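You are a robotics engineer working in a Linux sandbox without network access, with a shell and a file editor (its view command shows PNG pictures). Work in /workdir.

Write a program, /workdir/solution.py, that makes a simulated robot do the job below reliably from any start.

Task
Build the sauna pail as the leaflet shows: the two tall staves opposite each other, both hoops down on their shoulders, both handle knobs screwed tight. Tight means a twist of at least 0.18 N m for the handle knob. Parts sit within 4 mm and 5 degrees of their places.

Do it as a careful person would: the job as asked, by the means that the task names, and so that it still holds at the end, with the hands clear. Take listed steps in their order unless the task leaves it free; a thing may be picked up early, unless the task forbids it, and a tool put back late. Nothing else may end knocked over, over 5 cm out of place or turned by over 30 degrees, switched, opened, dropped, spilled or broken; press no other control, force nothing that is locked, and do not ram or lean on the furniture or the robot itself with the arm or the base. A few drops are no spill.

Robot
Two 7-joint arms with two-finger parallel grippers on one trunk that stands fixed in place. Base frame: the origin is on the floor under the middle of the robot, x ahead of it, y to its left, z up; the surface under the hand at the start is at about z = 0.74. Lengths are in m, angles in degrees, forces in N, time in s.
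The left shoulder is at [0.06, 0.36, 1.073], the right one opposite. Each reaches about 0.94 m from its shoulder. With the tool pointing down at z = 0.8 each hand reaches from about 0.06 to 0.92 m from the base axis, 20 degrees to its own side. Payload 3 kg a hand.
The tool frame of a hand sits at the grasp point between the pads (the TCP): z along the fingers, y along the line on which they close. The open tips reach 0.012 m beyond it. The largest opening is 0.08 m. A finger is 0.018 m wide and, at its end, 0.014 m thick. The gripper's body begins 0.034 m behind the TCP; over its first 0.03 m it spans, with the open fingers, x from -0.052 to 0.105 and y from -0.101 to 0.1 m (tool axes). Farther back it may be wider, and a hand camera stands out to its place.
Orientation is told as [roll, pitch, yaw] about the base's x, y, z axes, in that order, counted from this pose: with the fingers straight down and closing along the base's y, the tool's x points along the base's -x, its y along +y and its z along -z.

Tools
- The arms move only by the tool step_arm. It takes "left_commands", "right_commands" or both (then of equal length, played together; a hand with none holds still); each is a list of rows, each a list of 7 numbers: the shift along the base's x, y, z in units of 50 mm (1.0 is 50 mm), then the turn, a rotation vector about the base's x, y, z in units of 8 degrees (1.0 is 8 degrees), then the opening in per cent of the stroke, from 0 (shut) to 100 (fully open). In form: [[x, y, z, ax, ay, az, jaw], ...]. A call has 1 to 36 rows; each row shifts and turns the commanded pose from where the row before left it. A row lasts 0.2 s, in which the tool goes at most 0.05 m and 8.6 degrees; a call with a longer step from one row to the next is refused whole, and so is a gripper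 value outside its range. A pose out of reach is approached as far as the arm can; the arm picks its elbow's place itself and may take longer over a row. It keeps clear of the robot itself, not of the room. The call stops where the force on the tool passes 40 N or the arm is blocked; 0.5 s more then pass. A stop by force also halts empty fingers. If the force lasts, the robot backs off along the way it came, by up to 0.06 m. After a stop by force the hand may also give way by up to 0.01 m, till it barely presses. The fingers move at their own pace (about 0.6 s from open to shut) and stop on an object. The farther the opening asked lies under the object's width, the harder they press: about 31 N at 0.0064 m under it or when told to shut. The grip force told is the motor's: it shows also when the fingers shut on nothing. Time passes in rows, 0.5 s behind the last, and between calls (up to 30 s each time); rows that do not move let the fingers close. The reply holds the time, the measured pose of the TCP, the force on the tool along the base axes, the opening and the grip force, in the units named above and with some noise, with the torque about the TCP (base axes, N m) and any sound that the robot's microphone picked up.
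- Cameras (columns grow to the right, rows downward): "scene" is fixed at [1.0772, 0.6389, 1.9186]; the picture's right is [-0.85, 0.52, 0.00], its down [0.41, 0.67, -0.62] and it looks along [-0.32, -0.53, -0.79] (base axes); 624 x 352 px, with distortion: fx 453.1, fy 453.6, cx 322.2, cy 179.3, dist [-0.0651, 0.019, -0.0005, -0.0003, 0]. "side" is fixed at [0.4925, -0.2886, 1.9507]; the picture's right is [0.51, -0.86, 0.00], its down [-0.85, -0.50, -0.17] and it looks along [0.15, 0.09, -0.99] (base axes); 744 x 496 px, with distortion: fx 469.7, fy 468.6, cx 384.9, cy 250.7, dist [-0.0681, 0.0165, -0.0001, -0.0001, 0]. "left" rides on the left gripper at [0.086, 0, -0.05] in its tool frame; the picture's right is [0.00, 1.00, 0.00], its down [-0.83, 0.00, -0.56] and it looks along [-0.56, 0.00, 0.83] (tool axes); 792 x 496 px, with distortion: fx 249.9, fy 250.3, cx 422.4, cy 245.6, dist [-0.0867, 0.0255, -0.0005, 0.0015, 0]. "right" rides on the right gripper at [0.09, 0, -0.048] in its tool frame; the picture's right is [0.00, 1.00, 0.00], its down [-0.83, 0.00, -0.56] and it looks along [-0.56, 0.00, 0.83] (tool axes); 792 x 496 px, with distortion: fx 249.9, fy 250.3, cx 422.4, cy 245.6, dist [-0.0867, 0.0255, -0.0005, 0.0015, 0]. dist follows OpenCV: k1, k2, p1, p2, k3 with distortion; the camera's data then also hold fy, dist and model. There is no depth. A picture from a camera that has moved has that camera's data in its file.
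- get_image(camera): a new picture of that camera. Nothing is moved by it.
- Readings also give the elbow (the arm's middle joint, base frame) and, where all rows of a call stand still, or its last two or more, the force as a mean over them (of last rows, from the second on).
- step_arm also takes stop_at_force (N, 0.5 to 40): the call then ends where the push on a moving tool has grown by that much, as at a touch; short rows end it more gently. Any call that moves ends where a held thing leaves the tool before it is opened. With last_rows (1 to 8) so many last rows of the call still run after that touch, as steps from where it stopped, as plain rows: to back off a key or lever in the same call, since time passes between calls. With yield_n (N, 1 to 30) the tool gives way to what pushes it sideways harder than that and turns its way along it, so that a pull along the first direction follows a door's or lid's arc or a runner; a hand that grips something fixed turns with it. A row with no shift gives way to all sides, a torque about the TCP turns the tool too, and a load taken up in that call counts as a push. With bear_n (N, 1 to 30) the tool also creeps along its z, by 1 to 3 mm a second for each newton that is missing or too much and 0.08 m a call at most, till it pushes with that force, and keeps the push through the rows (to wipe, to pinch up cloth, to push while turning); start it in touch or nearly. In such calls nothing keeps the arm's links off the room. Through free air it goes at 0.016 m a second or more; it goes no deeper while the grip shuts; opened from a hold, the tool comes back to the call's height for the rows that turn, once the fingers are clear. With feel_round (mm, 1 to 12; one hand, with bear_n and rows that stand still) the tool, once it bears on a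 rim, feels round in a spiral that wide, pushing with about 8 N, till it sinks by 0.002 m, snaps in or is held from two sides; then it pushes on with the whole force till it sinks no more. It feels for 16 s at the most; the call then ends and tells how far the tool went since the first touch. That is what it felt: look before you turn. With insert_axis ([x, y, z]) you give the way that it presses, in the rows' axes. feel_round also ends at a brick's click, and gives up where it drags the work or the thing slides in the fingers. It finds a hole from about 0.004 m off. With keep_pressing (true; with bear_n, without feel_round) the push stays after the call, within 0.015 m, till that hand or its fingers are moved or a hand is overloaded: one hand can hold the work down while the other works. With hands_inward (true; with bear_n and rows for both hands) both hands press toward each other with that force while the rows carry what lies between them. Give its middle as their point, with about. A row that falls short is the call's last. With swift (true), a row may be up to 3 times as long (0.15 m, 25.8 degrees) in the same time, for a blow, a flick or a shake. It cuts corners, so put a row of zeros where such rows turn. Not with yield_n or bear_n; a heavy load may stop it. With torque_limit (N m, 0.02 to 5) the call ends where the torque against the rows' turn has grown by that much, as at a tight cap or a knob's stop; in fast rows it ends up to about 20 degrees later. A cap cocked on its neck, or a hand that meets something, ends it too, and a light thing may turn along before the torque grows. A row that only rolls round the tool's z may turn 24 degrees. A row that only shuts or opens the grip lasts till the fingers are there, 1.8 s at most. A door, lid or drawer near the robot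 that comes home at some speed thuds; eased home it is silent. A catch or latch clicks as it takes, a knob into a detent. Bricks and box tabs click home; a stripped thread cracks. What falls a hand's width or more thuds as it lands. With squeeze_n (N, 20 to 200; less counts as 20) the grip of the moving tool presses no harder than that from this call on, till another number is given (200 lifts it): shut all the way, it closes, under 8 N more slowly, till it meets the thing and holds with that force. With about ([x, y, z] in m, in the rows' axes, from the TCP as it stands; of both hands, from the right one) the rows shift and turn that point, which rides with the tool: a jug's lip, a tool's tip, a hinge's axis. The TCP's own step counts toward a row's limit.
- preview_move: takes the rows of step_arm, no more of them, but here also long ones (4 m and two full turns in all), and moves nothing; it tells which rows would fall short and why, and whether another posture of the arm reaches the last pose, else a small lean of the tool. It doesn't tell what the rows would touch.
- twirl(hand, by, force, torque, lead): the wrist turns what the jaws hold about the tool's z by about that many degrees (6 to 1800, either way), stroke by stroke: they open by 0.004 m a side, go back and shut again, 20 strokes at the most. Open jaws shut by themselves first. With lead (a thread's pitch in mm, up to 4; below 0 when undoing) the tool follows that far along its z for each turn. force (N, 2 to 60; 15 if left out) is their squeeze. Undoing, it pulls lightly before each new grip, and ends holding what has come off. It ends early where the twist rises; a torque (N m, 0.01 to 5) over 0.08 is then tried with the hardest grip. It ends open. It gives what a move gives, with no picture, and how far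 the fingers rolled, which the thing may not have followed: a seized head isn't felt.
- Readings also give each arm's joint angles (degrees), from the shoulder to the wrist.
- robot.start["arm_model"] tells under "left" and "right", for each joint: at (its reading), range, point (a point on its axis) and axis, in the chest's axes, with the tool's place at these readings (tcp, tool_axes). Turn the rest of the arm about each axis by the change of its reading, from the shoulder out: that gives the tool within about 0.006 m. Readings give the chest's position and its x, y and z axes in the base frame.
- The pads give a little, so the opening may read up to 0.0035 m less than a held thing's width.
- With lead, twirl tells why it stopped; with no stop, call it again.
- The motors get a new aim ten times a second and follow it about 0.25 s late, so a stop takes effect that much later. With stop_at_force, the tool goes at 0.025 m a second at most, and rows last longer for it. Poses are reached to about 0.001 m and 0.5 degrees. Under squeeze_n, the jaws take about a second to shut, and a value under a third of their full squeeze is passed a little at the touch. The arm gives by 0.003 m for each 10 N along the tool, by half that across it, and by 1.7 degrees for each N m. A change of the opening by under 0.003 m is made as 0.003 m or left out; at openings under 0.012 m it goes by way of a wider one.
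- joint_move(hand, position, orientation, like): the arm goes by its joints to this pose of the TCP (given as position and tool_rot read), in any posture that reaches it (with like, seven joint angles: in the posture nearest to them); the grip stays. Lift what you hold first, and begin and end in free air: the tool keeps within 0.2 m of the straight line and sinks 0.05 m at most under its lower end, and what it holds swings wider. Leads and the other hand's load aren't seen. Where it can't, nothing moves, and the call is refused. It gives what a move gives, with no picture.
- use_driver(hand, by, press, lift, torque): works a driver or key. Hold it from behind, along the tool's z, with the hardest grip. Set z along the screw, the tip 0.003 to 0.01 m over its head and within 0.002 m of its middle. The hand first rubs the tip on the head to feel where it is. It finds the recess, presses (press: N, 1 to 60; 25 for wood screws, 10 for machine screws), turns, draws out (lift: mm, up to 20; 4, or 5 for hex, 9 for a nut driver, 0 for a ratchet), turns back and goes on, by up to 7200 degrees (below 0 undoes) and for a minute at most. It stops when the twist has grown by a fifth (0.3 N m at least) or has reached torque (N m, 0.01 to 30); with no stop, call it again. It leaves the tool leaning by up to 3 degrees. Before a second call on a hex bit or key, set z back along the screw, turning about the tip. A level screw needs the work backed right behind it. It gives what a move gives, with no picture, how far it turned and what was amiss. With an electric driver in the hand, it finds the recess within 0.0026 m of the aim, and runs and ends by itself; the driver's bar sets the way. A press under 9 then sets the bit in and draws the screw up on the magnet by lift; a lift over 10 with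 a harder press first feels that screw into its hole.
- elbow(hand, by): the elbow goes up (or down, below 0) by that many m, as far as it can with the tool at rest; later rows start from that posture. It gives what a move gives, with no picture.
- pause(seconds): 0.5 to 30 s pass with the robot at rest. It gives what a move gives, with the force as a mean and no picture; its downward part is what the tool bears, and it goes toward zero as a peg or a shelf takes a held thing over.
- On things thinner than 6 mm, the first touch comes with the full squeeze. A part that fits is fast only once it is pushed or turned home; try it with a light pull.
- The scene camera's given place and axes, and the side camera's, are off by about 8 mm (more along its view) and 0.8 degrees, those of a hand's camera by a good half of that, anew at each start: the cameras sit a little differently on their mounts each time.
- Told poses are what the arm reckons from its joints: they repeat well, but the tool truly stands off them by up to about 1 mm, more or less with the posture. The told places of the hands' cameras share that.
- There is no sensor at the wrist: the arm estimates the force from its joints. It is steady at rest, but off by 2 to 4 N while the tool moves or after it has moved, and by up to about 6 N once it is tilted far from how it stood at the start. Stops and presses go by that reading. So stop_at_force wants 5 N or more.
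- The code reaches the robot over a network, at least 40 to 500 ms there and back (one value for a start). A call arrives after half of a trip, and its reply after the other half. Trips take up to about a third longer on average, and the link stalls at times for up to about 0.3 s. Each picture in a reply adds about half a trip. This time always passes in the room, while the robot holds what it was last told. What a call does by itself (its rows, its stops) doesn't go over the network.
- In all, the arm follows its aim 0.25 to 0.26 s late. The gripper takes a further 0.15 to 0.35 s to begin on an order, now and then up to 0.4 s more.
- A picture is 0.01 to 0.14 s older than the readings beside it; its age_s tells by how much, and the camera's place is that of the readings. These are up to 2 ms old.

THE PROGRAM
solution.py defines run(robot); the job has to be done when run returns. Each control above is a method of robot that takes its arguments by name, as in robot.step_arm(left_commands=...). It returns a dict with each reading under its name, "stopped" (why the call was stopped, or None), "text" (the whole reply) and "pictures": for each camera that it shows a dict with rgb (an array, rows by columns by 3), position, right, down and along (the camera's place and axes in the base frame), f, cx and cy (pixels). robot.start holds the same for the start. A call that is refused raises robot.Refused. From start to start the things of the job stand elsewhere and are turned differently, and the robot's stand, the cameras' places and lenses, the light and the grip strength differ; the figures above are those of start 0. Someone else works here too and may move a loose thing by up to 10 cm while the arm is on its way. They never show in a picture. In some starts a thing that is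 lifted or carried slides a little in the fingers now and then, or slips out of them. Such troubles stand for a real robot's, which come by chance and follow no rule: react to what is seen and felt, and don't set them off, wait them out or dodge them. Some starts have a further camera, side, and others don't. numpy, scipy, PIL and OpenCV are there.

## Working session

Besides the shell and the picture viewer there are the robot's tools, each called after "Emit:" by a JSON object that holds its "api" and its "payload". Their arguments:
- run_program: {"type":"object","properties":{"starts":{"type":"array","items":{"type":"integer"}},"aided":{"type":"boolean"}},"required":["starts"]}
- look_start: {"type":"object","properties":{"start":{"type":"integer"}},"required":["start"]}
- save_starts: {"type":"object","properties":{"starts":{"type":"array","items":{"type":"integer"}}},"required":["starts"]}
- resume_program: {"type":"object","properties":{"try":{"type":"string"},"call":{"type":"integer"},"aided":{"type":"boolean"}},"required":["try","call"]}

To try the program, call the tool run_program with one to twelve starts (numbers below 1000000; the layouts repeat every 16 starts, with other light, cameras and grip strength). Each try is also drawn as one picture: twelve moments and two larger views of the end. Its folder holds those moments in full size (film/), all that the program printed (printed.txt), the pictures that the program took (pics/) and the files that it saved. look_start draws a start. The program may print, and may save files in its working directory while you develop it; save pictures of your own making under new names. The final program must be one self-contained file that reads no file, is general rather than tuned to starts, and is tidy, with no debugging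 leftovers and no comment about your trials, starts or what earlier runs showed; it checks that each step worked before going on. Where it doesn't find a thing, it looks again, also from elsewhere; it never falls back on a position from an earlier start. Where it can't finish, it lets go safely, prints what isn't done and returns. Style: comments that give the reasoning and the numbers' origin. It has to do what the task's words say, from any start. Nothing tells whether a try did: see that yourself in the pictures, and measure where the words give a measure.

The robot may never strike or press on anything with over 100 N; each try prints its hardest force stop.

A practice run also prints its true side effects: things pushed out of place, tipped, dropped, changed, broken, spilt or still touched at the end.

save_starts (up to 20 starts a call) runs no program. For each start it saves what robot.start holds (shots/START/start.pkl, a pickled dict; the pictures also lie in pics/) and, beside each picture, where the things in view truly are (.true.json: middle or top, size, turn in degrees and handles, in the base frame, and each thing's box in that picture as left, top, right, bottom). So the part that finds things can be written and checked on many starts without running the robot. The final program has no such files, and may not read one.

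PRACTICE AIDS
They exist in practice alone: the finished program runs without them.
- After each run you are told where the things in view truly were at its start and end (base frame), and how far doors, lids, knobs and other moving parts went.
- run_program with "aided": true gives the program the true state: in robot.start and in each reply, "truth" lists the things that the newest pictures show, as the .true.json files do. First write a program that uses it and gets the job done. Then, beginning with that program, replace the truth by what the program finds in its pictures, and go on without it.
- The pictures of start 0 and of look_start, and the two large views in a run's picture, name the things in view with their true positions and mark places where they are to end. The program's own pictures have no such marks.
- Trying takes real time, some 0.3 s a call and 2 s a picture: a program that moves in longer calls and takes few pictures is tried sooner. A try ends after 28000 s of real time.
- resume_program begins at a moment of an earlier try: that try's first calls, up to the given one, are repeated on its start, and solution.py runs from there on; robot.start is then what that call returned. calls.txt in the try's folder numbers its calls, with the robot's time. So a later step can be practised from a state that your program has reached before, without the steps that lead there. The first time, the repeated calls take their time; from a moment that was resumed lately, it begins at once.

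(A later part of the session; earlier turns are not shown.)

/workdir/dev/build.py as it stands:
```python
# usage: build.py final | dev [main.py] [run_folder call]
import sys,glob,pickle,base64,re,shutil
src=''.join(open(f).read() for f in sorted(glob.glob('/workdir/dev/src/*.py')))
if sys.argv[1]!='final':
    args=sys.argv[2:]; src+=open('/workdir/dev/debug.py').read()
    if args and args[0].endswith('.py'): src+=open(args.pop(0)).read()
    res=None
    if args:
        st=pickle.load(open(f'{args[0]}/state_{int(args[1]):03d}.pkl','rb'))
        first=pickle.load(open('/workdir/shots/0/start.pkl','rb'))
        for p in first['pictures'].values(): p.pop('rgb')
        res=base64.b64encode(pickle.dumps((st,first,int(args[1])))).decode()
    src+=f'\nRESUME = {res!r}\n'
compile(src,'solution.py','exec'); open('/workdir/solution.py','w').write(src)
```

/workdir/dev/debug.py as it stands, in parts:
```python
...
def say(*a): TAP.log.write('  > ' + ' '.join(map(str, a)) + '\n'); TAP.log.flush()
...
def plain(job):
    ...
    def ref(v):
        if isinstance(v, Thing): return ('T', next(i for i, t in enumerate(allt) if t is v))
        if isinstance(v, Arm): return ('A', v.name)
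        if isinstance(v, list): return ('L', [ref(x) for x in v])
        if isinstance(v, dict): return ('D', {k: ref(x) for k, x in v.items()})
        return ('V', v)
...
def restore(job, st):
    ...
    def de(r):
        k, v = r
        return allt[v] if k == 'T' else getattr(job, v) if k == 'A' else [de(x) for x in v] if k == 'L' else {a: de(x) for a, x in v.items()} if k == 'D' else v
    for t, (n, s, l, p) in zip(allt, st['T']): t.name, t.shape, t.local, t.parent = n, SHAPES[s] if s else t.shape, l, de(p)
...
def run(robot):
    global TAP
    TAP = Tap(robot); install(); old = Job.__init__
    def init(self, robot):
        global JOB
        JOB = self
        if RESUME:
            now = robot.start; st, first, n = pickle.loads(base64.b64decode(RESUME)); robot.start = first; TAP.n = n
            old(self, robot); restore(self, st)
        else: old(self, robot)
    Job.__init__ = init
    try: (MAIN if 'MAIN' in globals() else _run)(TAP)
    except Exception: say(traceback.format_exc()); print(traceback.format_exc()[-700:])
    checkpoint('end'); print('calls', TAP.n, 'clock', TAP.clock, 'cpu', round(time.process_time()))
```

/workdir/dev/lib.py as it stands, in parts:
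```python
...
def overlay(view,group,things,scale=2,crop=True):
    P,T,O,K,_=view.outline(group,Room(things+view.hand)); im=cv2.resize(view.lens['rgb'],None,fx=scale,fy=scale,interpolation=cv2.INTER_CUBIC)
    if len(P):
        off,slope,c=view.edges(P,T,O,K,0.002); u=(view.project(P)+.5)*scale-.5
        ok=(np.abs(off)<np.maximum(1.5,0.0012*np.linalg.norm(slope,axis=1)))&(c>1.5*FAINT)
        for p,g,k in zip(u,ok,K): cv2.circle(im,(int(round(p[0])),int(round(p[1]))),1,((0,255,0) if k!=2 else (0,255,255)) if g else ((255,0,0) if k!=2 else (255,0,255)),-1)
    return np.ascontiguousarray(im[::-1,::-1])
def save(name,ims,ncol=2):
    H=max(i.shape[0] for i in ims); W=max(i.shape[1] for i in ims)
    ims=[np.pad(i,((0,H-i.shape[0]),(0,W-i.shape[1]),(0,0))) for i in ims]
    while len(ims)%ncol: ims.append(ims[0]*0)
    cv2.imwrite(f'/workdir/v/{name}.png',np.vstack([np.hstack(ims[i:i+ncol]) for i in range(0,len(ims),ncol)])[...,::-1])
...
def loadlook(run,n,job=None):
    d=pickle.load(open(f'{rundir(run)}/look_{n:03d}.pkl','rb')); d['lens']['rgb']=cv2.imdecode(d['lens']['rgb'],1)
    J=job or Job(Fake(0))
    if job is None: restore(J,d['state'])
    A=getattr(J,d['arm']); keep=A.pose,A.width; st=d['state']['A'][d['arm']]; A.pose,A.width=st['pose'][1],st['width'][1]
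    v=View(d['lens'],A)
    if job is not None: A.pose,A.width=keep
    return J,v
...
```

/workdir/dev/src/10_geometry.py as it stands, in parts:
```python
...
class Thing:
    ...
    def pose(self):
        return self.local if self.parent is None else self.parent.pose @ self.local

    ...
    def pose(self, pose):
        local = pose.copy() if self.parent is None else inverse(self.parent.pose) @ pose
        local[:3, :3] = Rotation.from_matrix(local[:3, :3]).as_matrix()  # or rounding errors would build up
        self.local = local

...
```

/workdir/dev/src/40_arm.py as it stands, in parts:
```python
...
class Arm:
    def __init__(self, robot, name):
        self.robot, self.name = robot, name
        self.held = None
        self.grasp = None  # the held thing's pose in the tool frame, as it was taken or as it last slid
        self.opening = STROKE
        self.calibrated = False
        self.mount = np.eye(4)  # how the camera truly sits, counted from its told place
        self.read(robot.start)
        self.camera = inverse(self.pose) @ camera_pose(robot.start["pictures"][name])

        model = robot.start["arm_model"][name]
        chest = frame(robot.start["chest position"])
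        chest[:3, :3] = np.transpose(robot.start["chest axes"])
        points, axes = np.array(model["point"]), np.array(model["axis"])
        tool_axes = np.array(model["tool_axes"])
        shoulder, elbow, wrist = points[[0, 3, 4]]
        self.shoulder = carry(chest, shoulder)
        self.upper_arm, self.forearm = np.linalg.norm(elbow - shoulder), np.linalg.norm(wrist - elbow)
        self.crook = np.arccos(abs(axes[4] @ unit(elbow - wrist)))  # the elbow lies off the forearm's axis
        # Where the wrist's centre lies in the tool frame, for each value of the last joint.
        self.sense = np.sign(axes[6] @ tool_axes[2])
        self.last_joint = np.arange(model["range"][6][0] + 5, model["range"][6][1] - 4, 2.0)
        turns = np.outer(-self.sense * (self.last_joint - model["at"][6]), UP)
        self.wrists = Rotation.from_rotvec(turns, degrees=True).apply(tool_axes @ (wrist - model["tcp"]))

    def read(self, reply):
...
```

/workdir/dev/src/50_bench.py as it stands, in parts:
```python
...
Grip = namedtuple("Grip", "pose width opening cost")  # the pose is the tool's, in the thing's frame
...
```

```bash
cd /workdir && python - <<'E'
import re
p='dev/debug.py'; s=open(p).read()
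s=s.replace("        if isinstance(v, list): return ('L'","        if isinstance(v, Grip): return ('G', tuple(v))\n        if isinstance(v, list): return ('L'")
s=s.replace("return allt[v] if k == 'T' else","return allt[v] if k == 'T' else Grip(*v) if k == 'G' else")
s=s.replace("except Exception: say(traceback.format_exc()); print(traceback.format_exc()[-700:])","""except Exception as e:
        where = ' < '.join(f'{f.name}:{f.lineno}' for f in traceback.extract_tb(e.__traceback__)[::-1] if f.name not in ('new', 'run'))
        say('EXC', repr(e), where); print('EXC', repr(e)[:200], where[:200])""")
open(p,'w').write(s)
p='dev/src/40_arm.py'; s=open(p).read()
s=s.replace("        self.held = None\n        self.grasp","        self.held = self.grip = None\n        self.grasp")
open(p,'w').write(s)
E
cat > dev/lg.sh <<'E'
#!/bin/bash
# lg.sh [run] : compact log
d=$(ls -d /workdir/runs/${1:-}* | tail -1)
sed -e "s/\(left\|right\) joints allow a turn about the tool's z of: \[[-0-9., ]*\]\( | \)\?//g; s/stops so far: [0-9]*, the hardest at [0-9]* N\( | \)\?//" $d/log.txt | grep -v -e '^ *$' -e get_image -e '^ *stopped in row' | sed -e 's/np.float64//g; s/step_arm //; s/ stop=None//; s/ M=\[[^]]*\]//; s/ {} / /; s/array//g; s/  */ /g; s/stopped in row/row/; s/ (\(left\|right\) hand)//; s/the force on the tool changed by.*/TOUCH/; s/; the commanded pose.*//; s/{.stop_at_force.: 8}/touch/; s/ q=\[[^]]*\]//; s/\[ /[/g; s/ \]/]/g'
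E
python dev/build.py dev
```

```text
(no output)
```

Emit:
{"api": "run_program", "payload": {"starts": [0,3,4], "aided": true}}

```text
start 0: the program ran to its end; ended at 277 s after 105 calls; force stops 0; side effects: pail stave0 is still touched; picture: runs/011_start0/film.png
truly, at the start (base frame, m): pail bottom middle [0.74, -0.18, 0.754], turned -86.0 degrees; tall handle stave middle [0.648, 0.231, 0.866], turned 85.0 degrees; short stave middle [0.557, -0.026, 0.819], turned 85.0 degrees; short stave middle [0.562, 0.026, 0.819], turned 85.0 degrees; short stave middle [0.567, 0.079, 0.819], turned 85.0 degrees; short stave middle [0.572, 0.132, 0.819], turned 85.0 degrees; short stave middle [0.577, 0.185, 0.819], turned 85.0 degrees; tall handle stave middle [0.643, 0.178, 0.866], turned 85.0 degrees; short stave middle [0.582, 0.237, 0.819], turned 85.0 degrees; short stave middle [0.623, -0.033, 0.819], turned 85.0 degrees; short stave middle [0.628, 0.02, 0.819], turned 85.0 degrees; short stave middle [0.633, 0.073, 0.819], turned 85.0 degrees; short stave middle [0.638, 0.126, 0.819], turned 85.0 degrees; wide hoop middle [0.805, 0.055, 0.752], turned -88.0 degrees; narrow hoop middle [0.819, -0.458, 0.747], turned -91.0 degrees; pail liner middle [0.632, -0.595, 0.809], turned -89.0 degrees
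truly, at the end (base frame, m): pail bottom middle [0.737, -0.18, 0.754], turned -86.0 degrees; tall handle stave middle [0.806, -0.133, 0.867], turned -55.0 degrees; short stave middle [0.828, -0.174, 0.845], turned -86.0 degrees; short stave middle [0.562, 0.026, 0.819], turned 85.0 degrees; short stave middle [0.812, -0.217, 0.82], turned -116.0 degrees; short stave middle [0.784, -0.25, 0.82], turned -146.0 degrees; short stave middle [0.577, 0.185, 0.819], turned 85.0 degrees; tall handle stave middle [0.668, -0.227, 0.867], turned 124.0 degrees; short stave middle [0.582, 0.237, 0.819], turned 85.0 degrees; short stave middle [0.623, -0.033, 0.819], turned 85.0 degrees; short stave middle [0.7, -0.256, 0.82], turned 154.0 degrees; short stave middle [0.633, 0.073, 0.819], turned 85.0 degrees; short stave middle [0.743, -0.264, 0.82], turned -176.0 degrees; wide hoop middle [0.805, 0.055, 0.752], turned -88.0 degrees; narrow hoop middle [0.819, -0.458, 0.747], turned -91.0 degrees; pail liner middle [0.632, -0.595, 0.809], turned -89.0 degrees
EXC Trouble('the pail is not where it was') confirm:892 < sight:1152 < lower:1163 < set_stave:1129 < next_stave:1144 < attempt:1232 < set_staves:1135 < build:1240
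calls 105 clock 277.0 cpu 33

start 3: the program ran to its end; ended at 262 s after 99 calls; force stops 0; side effects: pail stave1 is still touched; picture: runs/011_start3/film.png
truly, at the start (base frame, m): pail bottom middle [0.736, -0.2, 0.754], turned -91.0 degrees; tall handle stave middle [0.637, 0.224, 0.866], turned 86.0 degrees; short stave middle [0.554, -0.036, 0.819], turned 86.0 degrees; short stave middle [0.558, 0.017, 0.819], turned 86.0 degrees; short stave middle [0.561, 0.07, 0.819], turned 86.0 degrees; short stave middle [0.564, 0.123, 0.819], turned 86.0 degrees; short stave middle [0.568, 0.175, 0.819], turned 86.0 degrees; tall handle stave middle [0.633, 0.171, 0.866], turned 86.0 degrees; short stave middle [0.571, 0.228, 0.819], turned 86.0 degrees; short stave middle [0.62, -0.04, 0.819], turned 86.0 degrees; short stave middle [0.623, 0.013, 0.819], turned 86.0 degrees; short stave middle [0.627, 0.065, 0.819], turned 86.0 degrees; short stave middle [0.63, 0.118, 0.819], turned 86.0 degrees; wide hoop middle [0.858, 0.074, 0.752], turned -58.0 degrees; narrow hoop middle [0.81, -0.431, 0.747], turned -91.0 degrees; pail liner middle [0.62, -0.566, 0.809], turned -83.0 degrees
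truly, at the end (base frame, m): pail bottom middle [0.736, -0.2, 0.754], turned -90.0 degrees; tall handle stave middle [0.809, -0.158, 0.867], turned -60.0 degrees; short stave middle [0.554, -0.036, 0.819], turned 86.0 degrees; short stave middle [0.652, -0.199, 0.838], turned 92.0 degrees; short stave middle [0.694, -0.126, 0.82], turned 29.0 degrees; short stave middle [0.737, -0.115, 0.82], turned -1.0 degrees; short stave middle [0.663, -0.157, 0.82], turned 60.0 degrees; tall handle stave middle [0.663, -0.241, 0.867], turned 119.0 degrees; short stave middle [0.571, 0.228, 0.819], turned 86.0 degrees; short stave middle [0.62, -0.04, 0.819], turned 86.0 degrees; short stave middle [0.778, -0.127, 0.82], turned -31.0 degrees; short stave middle [0.627, 0.065, 0.819], turned 86.0 degrees; short stave middle [0.63, 0.118, 0.819], turned 86.0 degrees; wide hoop middle [0.858, 0.074, 0.752], turned -58.0 degrees; narrow hoop middle [0.81, -0.431, 0.747], turned -91.0 degrees; pail liner middle [0.62, -0.566, 0.809], turned -83.0 degrees
EXC Trouble('the short stave is caught') lower:1166 < set_stave:1129 < next_stave:1144 < attempt:1232 < set_staves:1135 < build:1240
calls 99 clock 262.1 cpu 28

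start 4: the program ran to its end; ended at 555 s after 217 calls; force stops 0; side effects: none; picture: runs/011_start4/film.png
truly, at the start (base frame, m): pail bottom middle [0.782, -0.209, 0.754], turned -74.0 degrees; tall handle stave middle [0.664, 0.233, 0.866], turned 89.0 degrees; short stave middle [0.595, -0.032, 0.819], turned 89.0 degrees; short stave middle [0.596, 0.021, 0.819], turned 89.0 degrees; short stave middle [0.596, 0.074, 0.819], turned 89.0 degrees; short stave middle [0.597, 0.127, 0.819], turned 89.0 degrees; short stave middle [0.598, 0.18, 0.819], turned 89.0 degrees; tall handle stave middle [0.664, 0.18, 0.866], turned 89.0 degrees; short stave middle [0.598, 0.233, 0.819], turned 89.0 degrees; short stave middle [0.661, -0.032, 0.819], turned 89.0 degrees; short stave middle [0.662, 0.021, 0.819], turned 89.0 degrees; short stave middle [0.662, 0.074, 0.819], turned 89.0 degrees; short stave middle [0.663, 0.127, 0.819], turned 89.0 degrees; wide hoop middle [0.808, 0.086, 0.752], turned -95.0 degrees; narrow hoop middle [0.825, -0.454, 0.747], turned -91.0 degrees; pail liner middle [0.619, -0.553, 0.809], turned -85.0 degrees
truly, at the end (base frame, m): pail bottom middle [0.742, -0.218, 0.754], turned -74.0 degrees; tall handle stave middle [0.822, -0.194, 0.867], turned -73.0 degrees; short stave middle [0.661, -0.198, 0.82], turned 77.0 degrees; short stave middle [0.8, -0.157, 0.82], turned -44.0 degrees; short stave middle [0.681, -0.159, 0.82], turned 46.0 degrees; short stave middle [0.719, -0.137, 0.82], turned 16.0 degrees; short stave middle [0.762, -0.136, 0.82], turned -14.0 degrees; tall handle stave middle [0.661, -0.241, 0.867], turned 107.0 degrees; short stave middle [0.684, -0.279, 0.82], turned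 136.0 degrees; short stave middle [0.824, -0.237, 0.82], turned -103.0 degrees; short stave middle [0.803, -0.276, 0.82], turned -134.0 degrees; short stave middle [0.766, -0.299, 0.82], turned -164.0 degrees; short stave middle [0.722, -0.299, 0.82], turned 166.0 degrees; wide hoop middle [0.742, -0.218, 0.81], turned -74.0 degrees; narrow hoop middle [0.743, -0.217, 0.865], turned -73.0 degrees; pail liner middle [0.619, -0.553, 0.809], turned -85.0 degrees
EXC Trouble('the liner is not where it was') confirm:892 < pick:907 < fetch:1200 < install:1206 < set_liner:1217 < attempt:1232 < build:1245
calls 217 clock 554.5 cpu 52
```

```bash
cd /workdir && dev/lg.sh 011_start0 | grep -v arrived | cut -c1-170 | tail -48; echo; dev/lg.sh 011_start3 | grep -v arrived | cut -c1-170 | tail -18
```

```text
#73 t=186.2 right rows=33 p=[0.5765, 0.1316, 0.9251] r=[-0.2, -0.1, 84.3] F=[-1.1, 0.6, 1.1] w=0.0361 g=0.1
 > track rack ok 0.87 n=340 moved [-0. 0.1 -0.1] [0. -0.1 0.] -> rack [607.3 102.6 741.] yaw 174.5 tilt 0.0
#75 t=188.8 right rows=9 p=[0.5744, 0.1316, 0.8794] r=[-0.1, -0.1, 84.8] F=[0.2, -0.7, 0.5] w=0.0361 g=0.0
#76 t=190.2 right rows=2 p=[0.5746, 0.1316, 0.8794] r=[-0.1, -0.1, 84.8] F=[0.4, -0.7, 0.3] w=0.012 g=30.6
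#77 t=197.8 right rows=34 p=[0.7835, -0.2507, 1.044] r=[-0.1, 0.2, -146.1] F=[1.2, -0.1, 1.5] w=0.012 g=31.2
 > track short stave ok 0.93 n=69 moved [0.9 0.7 -0.] [0.4 0.3 -0.4] -> short stave [783.5 -247.5 932.7] yaw -56.4 tilt 0.8
 > track pail ok 0.94 n=422 moved [-0. -0.1 -0.2] [0. 0.1 0.2] -> pail [736.2 -179.1 740.5] yaw 34.1 tilt 0.1
#79 t=204.9 right rows=32 touch p=[0.7852, -0.2518, 0.9053] r=[0.2, -0.5, -145.6] F=[0.3, -0.8, -0.4] w=0.012 g=31.5
 > track short stave ok 0.95 n=55 moved [0.3 0.1 0.2] [-0.1 -0.2 0.5] -> short stave [784.9 -250.3 794.3] yaw -55.5 tilt 0.1
 > track pail ok 0.91 n=308 moved [-0.1 0. 0.2] [0. 0. -0.] -> pail [736.2 -179.1 740.8] yaw 34.1 tilt 0.1
#81 t=208.0 right rows=12 touch p=[0.7818, -0.2471, 0.8803] r=[0.1, -0.5, -146.1] F=[-0.6, 0.1, 5.7] w=0.012 g=31.6
 > track short stave ok 0.85 n=46 moved [-0.3 -0.1 0.1] [-0. 0.1 -0.3] -> short stave [781.2 -245.2 769.4] yaw -56.3 tilt 0.2
 > track pail ok 0.92 n=282 moved [0. -0.3 0.2] [-0. -0. -0.] -> pail [736.3 -179.3 741.] yaw 34.0 tilt 0.1
#83 t=210.2 right rows=2 p=[0.7818, -0.2471, 0.8803] r=[0.2, -0.4, -146.1] F=[1.1, 0.3, 0.5] w=0.0361 g=0.1
 > STATE 83 set_stave short stave [-90. 14. 0.] 10
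#84 t=218.9 right rows=35 p=[0.5707, 0.0792, 0.9245] r=[-0.1, 13.9, 84.4] F=[-0.3, -1.4, 2.2] w=0.0361 g=0.1
 > track rack ok 0.95 n=344 moved [0.3 -0.1 -0.] [0. -0. 0.] -> rack [607. 102.7 740.9] yaw 174.5 tilt 0.1
#86 t=221.5 right rows=9 p=[0.5702, 0.079, 0.8799] r=[-0.1, 13.9, 84.4] F=[2.4, -0.5, 1.7] w=0.0361 g=0.1
#87 t=222.9 right rows=2 p=[0.5702, 0.079, 0.8796] r=[0.1, 14.4, 84.4] F=[1.7, -0.8, 1.6] w=0.012 g=31.2
#88 t=231.1 right rows=36 p=[0.7485, -0.1754, 1.045] r=[0.1, 13.8, -61.8] F=[-1.2, -0.9, 0.7] w=0.012 g=30.6
#89 t=233.4 right rows=9 p=[0.8141, -0.2175, 1.0451] r=[-0.2, 13.7, -115.7] F=[1.3, 0.1, 0.2] w=0.012 g=31.4
 > track short stave ok 0.89 n=48 moved [0.6 -0.5 0.6] [-0.4 0.4 -0.5] -> short stave [812.4 -216.4 934.2] yaw -26.2 tilt 1.0
 > track pail ok 0.96 n=372 moved [0.2 -0.3 -0.3] [-0. -0. 0.1] -> pail [736.7 -179.5 740.7] yaw 34.1 tilt 0.0
#91 t=240.6 right rows=32 touch p=[0.8143, -0.219, 0.9043] r=[0.4, 14.6, -115.5] F=[-0.9, 0.5, -0.3] w=0.012 g=31.5
 > track short stave ok 0.98 n=48 moved [0.4 -0.3 -0.5] [-0. -0.2 0.4] -> short stave [814.4 -217.1 793.2] yaw -25.7 tilt 0.3
 > track pail ok 0.92 n=233 moved [-0.2 -0.1 -0.] [-0. 0. 0.1] -> pail [736.5 -179.7 740.7] yaw 34.2 tilt 0.1
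#93 t=244.3 right rows=12 touch p=[0.8083, -0.2157, 0.8803] r=[0.3, 14.5, -115.6] F=[0.4, -0.9, 1.1] w=0.012 g=30.3 stop=row 12: TOUCH
 > track short stave ok 0.86 n=41 moved [-0.4 0.5 0.4] [0.5 0.1 -0.4] -> short stave [808.3 -213.3 769.6] yaw -26.2 tilt 0.5
 > track pail ok 0.92 n=201 moved [0.1 0. 0.3] [0. -0. -0.1] -> pail [736.6 -179.6 741.] yaw 34.1 tilt 0.1
#95 t=245.9 right rows=2 p=[0.8082, -0.2157, 0.8802] r=[0.3, 14.5, -115.6] F=[0.6, -0.8, 0.6] w=0.0361 g=0.0
 > STATE 95 set_stave short stave [90. -30. -0.] 11
#96 t=253.1 right rows=26 p=[0.5613, -0.0209, 0.9282] r=[-0.2, -30.4, -95.5] F=[-0.8, 0.0, -0.1] w=0.0361 g=0.1
#97 t=254.0 elbow right rows=0 {'by': 0.05706247561424038} p=[0.5613, -0.021, 0.9283] r=[-0.2, -30.4, -95.5] F=[-1.3, 0.6, 0.2] w=0.0361 g=0.1
 right hand out of reach, approached as far as the arm can: row 1
 > track rack ok 0.95 n=138 moved [-0.3 0.2 0.1] [0.1 -0. -0.] -> rack [607.3 102.5 741.1] yaw 174.5 tilt 0.1
#99 t=256.5 right rows=9 p=[0.5641, -0.022, 0.879] r=[0.1, -29.9, -95.6] F=[1.1, 0.5, -0.2] w=0.0361 g=0.0
#100 t=258.3 right rows=2 p=[0.5636, -0.0219, 0.879] r=[0.0, -29.9, -95.6] F=[0.6, 0.7, 0.0] w=0.0118 g=31.0
#101 t=267.9 right rows=36 p=[0.8106, -0.1873, 1.0446] r=[-0.2, -30.0, 54.7] F=[-1.0, -1.2, -1.4] w=0.0118 g=31.0
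#102 t=269.8 right rows=7 p=[0.8234, -0.179, 1.0439] r=[0.2, -29.9, 94.0] F=[-0.2, 0.4, -1.3] w=0.0118 g=31.6
 > track short stave ok 0.74 n=73 moved [-2.2 -0.2 0.3] [-0.3 0.4 0.7] -> short stave [821.3 -172.6 933.3] yaw 4.8 tilt 0.7
 > track pail ok 0.96 n=264 moved [0.4 0.6 -0.3] [0.1 -0.1 0.] -> pail [736.5 -178.9 740.7] yaw 34.1 tilt 0.1
#104 t=277.0 right rows=32 touch p=[0.8239, -0.1811, 0.9043] r=[-0.4, -30.5, 93.8] F=[0.4, -0.3, 0.8] w=0.0118 g=30.6
 > track short stave ok 0.78 n=54 moved [-0.4 -0.1 -0.] [0.3 0.2 -0.4] -> short stave [822.2 -173.3 793.1] yaw 3.9 tilt 0.6
 > track pail FAILED 0.55 n=39 moved [0. 0. 0.] [0. 0. 0.] -> pail [736.5 -178.9 740.7] yaw 34.1 tilt 0.1
 > search False 0.55 n=39 pail [736.5 -178.9 740.7] yaw 34.1 tilt 0.1
 > TROUBLE the pail is not where it was
 > EXC Trouble('the pail is not where it was') confirm:892 < sight:1152 < lower:1163 < set_stave:1129 < next_stave:1144 < attempt:1232 < set_staves:1135 < build:1240
 > STATE 105 end

#88 t=223.8 right rows=2 p=[0.6658, -0.1607, 0.8805] r=[-0.1, -0.4, 59.5] F=[2.3, -2.7, 0.5] w=0.0359 g=0.0
 > STATE 88 set_stave short stave [90. -30. -0.] 5
#89 t=232.4 right rows=36 p=[0.5579, 0.0205, 0.925] r=[-0.3, -29.7, -95.9] F=[-1.3, -0.7, 1.4] w=0.0359 g=0.1
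#90 t=233.4 right rows=2 p=[0.5588, 0.0209, 0.9253] r=[-0.3, -29.7, -93.6] F=[-1.0, -0.8, 0.8] w=0.0359 g=0.0
 > track rack ok 0.95 n=194 moved [-0.4 0.6 0.3] [0.1 0. 0.3] -> rack [598.7 93.4 741.2] yaw 176.4 tilt 0.1
#92 t=236.0 right rows=9 p=[0.5614, 0.0237, 0.8783] r=[0.2, -30.0, -93.8] F=[-0.6, -1.8, -0.5] w=0.0359 g=0.1
#93 t=237.4 right rows=2 p=[0.5616, 0.0235, 0.8779] r=[0.0, -30.3, -93.8] F=[-0.8, -1.7, -0.9] w=0.0116 g=31.8
#94 t=246.4 right rows=36 p=[0.601, -0.0777, 1.0438] r=[0.1, -29.9, 99.8] F=[2.7, 0.8, 1.1] w=0.0116 g=32.1
#95 t=252.3 right rows=26 p=[0.647, -0.1925, 1.0434] r=[0.2, -29.7, -90.0] F=[0.7, -0.4, -2.0] w=0.0116 g=32.0
 > track short stave ok 0.76 n=58 moved [-0.5 -0.2 -0.4] [-0.5 0.4 -0.2] -> short stave [647.5 -198.8 932.9] yaw 179.9 tilt 1.0
 > track pail ok 0.98 n=273 moved [-0.2 -0.4 -0.4] [-0.2 0.1 -0.2] -> pail [734.7 -199.9 740.8] yaw 29.5 tilt 0.2
#97 t=259.5 right rows=32 touch p=[0.6497, -0.1908, 0.904] r=[-0.5, -30.6, -90.3] F=[0.1, -0.4, 0.3] w=0.0116 g=32.1
 > track short stave ok 0.94 n=32 moved [-0.4 0.9 -0.3] [0.8 0.3 -0.8] -> short stave [649.5 -199.5 793.4] yaw 178.5 tilt 1.0
 > track pail ok 0.92 n=40 moved [0.8 0.4 0.3] [0.2 -0. 0.8] -> pail [735.1 -199.1 741.] yaw 30.4 tilt 0.1
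#99 t=262.1 right rows=12 touch p=[0.6565, -0.1925, 0.8963] r=[-0.8, -29.9, -88.1] F=[-0.6, -0.2, -0.9] w=0.0116 g=31.8 stop=row 9: TOUCH
 > TROUBLE the short stave is caught
 > EXC Trouble('the short stave is caught') lower:1166 < set_stave:1129 < next_stave:1144 < attempt:1232 < set_staves:1135 < build:1240
 > STATE 99 end
```

```bash
cd /workdir && dev/lg.sh 011_start4 | grep -v arrived | cut -c1-170 | sed -n '/set_hoop wide/,$p'
```

```text
 > STATE 168 set_hoop wide hoop
#169 t=445.2 right rows=25 p=[0.4495, -0.5001, 1.1172] r=[0.1, 0.2, 0.2] F=[-0.4, -0.1, 0.2] w=0.0357 g=0.1
#170 t=449.1 left rows=16 p=[0.6343, 0.0998, 0.8718] r=[0.0, 0.0, 0.0] F=[0.9, 0.7, -0.2] w=0.0799 g=0.1
#172 t=452.9 left rows=15 p=[0.6348, 0.1009, 0.8721] r=[0.0, -14.7, 89.8] F=[1.8, 0.8, -2.3] w=0.0799 g=0.1
#174 t=458.9 left rows=26 p=[0.6339, 0.1013, 0.8714] r=[0.0, -15.3, -89.6] F=[1.0, -1.9, 1.1] w=0.0799 g=0.1
#175 t=460.1 elbow left rows=0 {'by': 0.017419465203351914} p=[0.6341, 0.1012, 0.8718] r=[0.0, -15.3, -89.6] F=[1.9, -2.2, 0.5] w=0.0799 g=0.0
#177 t=463.6 left rows=14 p=[0.6333, 0.1024, 0.8707] r=[0.1, 0.2, -170.3] F=[2.1, 2.7, 0.2] w=0.0799 g=0.2
 > mount left [3. 2.6 -7.4] [0.2 -0.1 -0.] pail [743.5 -216.4 741.1] yaw 18.6 tilt 0.1
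#179 t=471.9 left rows=36 p=[0.8158, 0.1959, 0.7997] r=[0.2, 37.0, 83.1] F=[2.0, -0.6, 2.0] w=0.04 g=0.1
#180 t=472.9 left rows=2 p=[0.8191, 0.196, 0.7996] r=[0.1, 37.0, 85.5] F=[2.0, -0.6, 1.9] w=0.04 g=0.1
 > track wide hoop ok 0.85 n=188 moved [-1.3 1. -1.] [0.1 0. 0.3] -> wide hoop [807.8 85.4 739.7] yaw 85.3 tilt 0.1
#182 t=475.5 left rows=9 p=[0.818, 0.1936, 0.7565] r=[-0.5, 37.2, 85.1] F=[4.1, -0.2, 3.4] w=0.04 g=0.2
#183 t=477.0 left rows=2 p=[0.8178, 0.1936, 0.7564] r=[-0.3, 37.2, 85.2] F=[4.4, -0.5, 3.5] w=0.014 g=21.5
#184 t=482.8 left rows=23 p=[0.709, -0.1139, 1.0238] r=[0.3, 37.4, 108.6] F=[2.7, -0.2, 0.1] w=0.014 g=20.7
 > track wide hoop ok 0.96 n=120 moved [-0.2 -0.7 -2.] [-0.1 -0.9 -0.] -> wide hoop [742.8 -217.6 1005.4] yaw 108.4 tilt 0.6
 > track pail ok 0.92 n=325 moved [-2.5 -1.7 -1.8] [-0.2 -0.1 -2.4] -> pail [741.6 -218.9 739.3] yaw 16.2 tilt 0.2
#186 t=488.7 left rows=25 touch p=[0.7119, -0.1127, 0.9194] r=[-0.1, 37.8, 106.5] F=[2.2, 0.1, 1.2] w=0.014 g=21.2
 > track wide hoop ok 0.99 n=97 moved [0.1 -0. -0.4] [0. -0.1 0.] -> wide hoop [742.2 -217.4 901.6] yaw 106.5 tilt 0.3
 > track pail ok 0.92 n=192 moved [0. 0.2 -0.6] [-0. 0. -0.1] -> pail [741.6 -218.7 738.8] yaw 16.1 tilt 0.2
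#188 t=492.0 left rows=12 touch p=[0.7116, -0.1128, 0.8795] r=[-0.1, 38.2, 106.0] F=[2.3, -0.7, 0.0] w=0.014 g=20.9
 > track wide hoop ok 0.99 n=56 moved [0.1 -0. -0.3] [0.1 -0.2 0.] -> wide hoop [740.9 -218.1 861.8] yaw 106.0 tilt 0.2
 > track pail ok 0.95 n=90 moved [-0.2 -0.6 0.6] [0. -0. -0.4] -> pail [741.6 -219.3 739.4] yaw 15.7 tilt 0.2
#190 t=494.5 left rows=8 touch p=[0.7129, -0.1137, 0.8592] r=[-0.1, 38.6, 105.5] F=[2.5, -0.6, -0.2] w=0.014 g=21.0
 > track wide hoop ok 0.99 n=22 moved [-0.9 -0.1 3.4] [-0.2 1.8 -0.] -> wide hoop [741.7 -220. 845.7] yaw 105.5 tilt 2.0
 > track pail ok 0.93 n=69 moved [0.3 0.1 -0.3] [0.1 0. 0.4] -> pail [741.9 -219.2 739.1] yaw 16.1 tilt 0.1
#192 t=498.1 left rows=14 touch p=[0.7126, -0.1133, 0.8146] r=[0.0, 37.4, 106.0] F=[2.2, -1.1, 6.2] w=0.014 g=21.2
 > track wide hoop FAILED 0.00 n=0 moved [0. 0. -0.] [-0. 0. 0.] -> wide hoop [742.4 -219.2 798.9] yaw 106.0 tilt 0.8
 > track wide hoop FAILED 0.00 n=0 moved [0. 0. 0.] [0. 0. 0.] -> wide hoop [742.4 -219.2 798.9] yaw 106.0 tilt 0.8
 > track pail ok 0.84 n=40 moved [-0.9 0.1 1.] [0. 0. -0.7] -> pail [741. -219.3 740.1] yaw 15.3 tilt 0.1
#194 t=500.6 left rows=2 p=[0.7125, -0.1133, 0.8145] r=[0.0, 37.4, 106.0] F=[1.6, -0.8, 2.9] w=0.04 g=0.1
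 > STATE 194 set_hoop narrow hoop
#195 t=506.8 left rows=27 p=[0.4499, 0.5005, 1.1173] r=[0.1, -0.6, -0.1] F=[1.9, -1.1, 0.8] w=0.04 g=0.0
#196 t=512.0 right rows=22 p=[0.8262, -0.553, 0.7892] r=[-0.1, 0.2, -90.4] F=[-1.1, -0.2, -0.4] w=0.0398 g=0.0
 > track narrow hoop ok 0.92 n=108 moved [0.1 0.7 0.9] [0. 0. 0.] -> narrow hoop [826.1 -453.5 741.2] yaw 89.4 tilt 0.0
#198 t=514.3 right rows=8 p=[0.8253, -0.5542, 0.7549] r=[0.3, -0.1, -90.9] F=[-0.7, 1.0, -0.1] w=0.0398 g=0.1
#199 t=515.7 right rows=2 p=[0.8256, -0.5543, 0.7551] r=[0.5, -0.1, -90.9] F=[-1.1, 1.1, 0.3] w=0.0136 g=21.0
#200 t=522.8 right rows=24 p=[0.7674, -0.314, 1.0189] r=[0.0, 0.2, -74.4] F=[0.0, -0.5, -1.6] w=0.0137 g=21.1
 > track narrow hoop ok 1.00 n=71 moved [0.1 -0. -0.2] [0.8 -0.2 -0.] -> narrow hoop [740.7 -217.3 1005.3] yaw 105.5 tilt 1.0
 > track pail ok 0.82 n=284 moved [2.3 2.1 0.2] [-0. -0. 1.1] -> pail [742.7 -216.7 740.3] yaw 16.4 tilt 0.1
#202 t=526.2 right rows=12 touch p=[0.7698, -0.3133, 0.9824] r=[0.9, -0.2, -73.6] F=[-0.6, -0.1, -1.4] w=0.0137 g=21.3
 > track narrow hoop ok 1.00 n=72 moved [-0.1 0.1 -0.] [-0. -0. 0.1] -> narrow hoop [741.8 -217.2 968.2] yaw 106.4 tilt 0.1
 > track pail ok 0.88 n=231 moved [-0.1 -0.2 0.6] [0. 0. 0.] -> pail [742.6 -217. 740.8] yaw 16.4 tilt 0.1
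#204 t=528.9 right rows=9 touch p=[0.7709, -0.3124, 0.9637] r=[0.9, -0.2, -73.6] F=[-0.9, 0.8, -0.2] w=0.0137 g=20.9
 > track narrow hoop ok 0.99 n=71 moved [-0. -0.1 -0.] [0.1 -0. -0.] -> narrow hoop [743.3 -216.4 949.5] yaw 106.3 tilt 0.1
 > track pail ok 0.90 n=209 moved [0.1 0.3 0.6] [0. 0.1 -0.] -> pail [742.6 -216.7 741.4] yaw 16.4 tilt 0.0
#206 t=532.5 right rows=14 touch p=[0.7702, -0.3132, 0.9136] r=[0.9, -0.2, -73.6] F=[-0.7, 0.2, -0.2] w=0.0137 g=21.6
 > track narrow hoop ok 1.00 n=72 moved [0.1 0.3 -0.] [-0.1 0.1 0.2] -> narrow hoop [741.9 -217.3 899.3] yaw 106.5 tilt 0.1
 > track pail ok 0.92 n=172 moved [-0.1 -0.2 -0.5] [-0.1 -0. 0.1] -> pail [742.5 -216.9 740.9] yaw 16.5 tilt 0.1
#208 t=536.0 right rows=13 touch p=[0.7704, -0.3128, 0.8728] r=[1.0, 0.0, -73.6] F=[0.4, 0.1, 2.2] w=0.0137 g=20.8
 > track narrow hoop FAILED 0.00 n=0 moved [0. 0. 0.] [-0. -0. -0.] -> narrow hoop [742.6 -216.4 858.9] yaw 106.5 tilt 0.3
 > track narrow hoop FAILED 0.00 n=0 moved [0. 0. 0.] [-0. -0. -0.] -> narrow hoop [742.6 -216.4 858.9] yaw 106.5 tilt 0.3
 > track pail ok 0.97 n=101 moved [0.6 0.3 -0.] [-0. 0. -0.1] -> pail [743. -216.4 740.9] yaw 16.4 tilt 0.1
#210 t=537.7 right rows=2 p=[0.7707, -0.3125, 0.8708] r=[0.6, -0.3, -73.6] F=[-1.2, 0.8, -0.8] w=0.0398 g=0.0
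 > STATE 210 set_liner 
#211 t=546.7 right rows=36 p=[0.5844, -0.6081, 0.931] r=[0.0, 0.1, 146.1] F=[-0.6, 1.3, -0.7] w=0.0297 g=0.1
#212 t=548.5 right rows=6 p=[0.5826, -0.6117, 0.9154] r=[0.0, 0.1, 148.3] F=[-0.4, 0.2, 0.9] w=0.0297 g=0.0
 > track liner FAILED 0.67 n=158 moved [0. 0. 0.] [0. 0. 0.] -> liner [620.1 -553.5 740.3] yaw -1.6 tilt 0.0
 > search False 0.67 n=158 liner [620.1 -553.5 740.3] yaw -1.6 tilt 0.0
 > TROUBLE the liner is not where it was
 > STATE 213 set_liner 
#214 t=551.5 right rows=3 p=[0.5823, -0.6127, 0.9156] r=[0.0, 0.1, 148.3] F=[-0.3, 0.2, 0.4] w=0.0297 g=0.1
 > track liner FAILED 0.70 n=158 moved [0. 0. 0.] [0. 0. 0.] -> liner [620.1 -553.5 740.3] yaw -1.6 tilt 0.0
 > search False 0.70 n=158 liner [620.1 -553.5 740.3] yaw -1.6 tilt 0.0
 > TROUBLE the liner is not where it was
 > STATE 215 set_liner 
#216 t=554.5 right rows=3 p=[0.5826, -0.6141, 0.9155] r=[0.0, 0.1, 148.3] F=[0.8, 1.4, 0.2] w=0.0297 g=0.1
 > track liner FAILED 0.65 n=158 moved [0. 0. 0.] [0. 0. 0.] -> liner [620.1 -553.5 740.3] yaw -1.6 tilt 0.0
 > search False 0.65 n=158 liner [620.1 -553.5 740.3] yaw -1.6 tilt 0.0
 > TROUBLE the liner is not where it was
 > EXC Trouble('the liner is not where it was') confirm:892 < pick:907 < fetch:1200 < install:1206 < set_liner:1217 < attempt:1232 < build:1245
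 > STATE 217 end
```

```bash
cd /workdir && cat > dev/ov.py <<'E'
# ov.py name run start n[,n..] [run start n ...]: overlays of all known things, in the state before each look's fit
import sys; exec(open('/workdir/dev/lib.py').read())
a=sys.argv[2:]; ims=[]; sc=1.2
if a[0].startswith('x'): sc=float(a.pop(0)[1:])
for r,s,ns in zip(a[0::3],a[1::3],a[2::3]):
    for n in ns.split(','):
        J,v=loadlook((int(r),int(s)),int(n)); im=overlay(v,J.things,J.things,sc); cv2.putText(im,f'{r}/{s}/{n}',(5,20),0,.6,(255,255,0),2); ims.append(im)
save(sys.argv[1],ims,2 if len(ims)>1 else 1)
E
python dev/ov.py a 11 0 103,105 11 3 96,98 11 4 193,213
```

```text
(no output)
```

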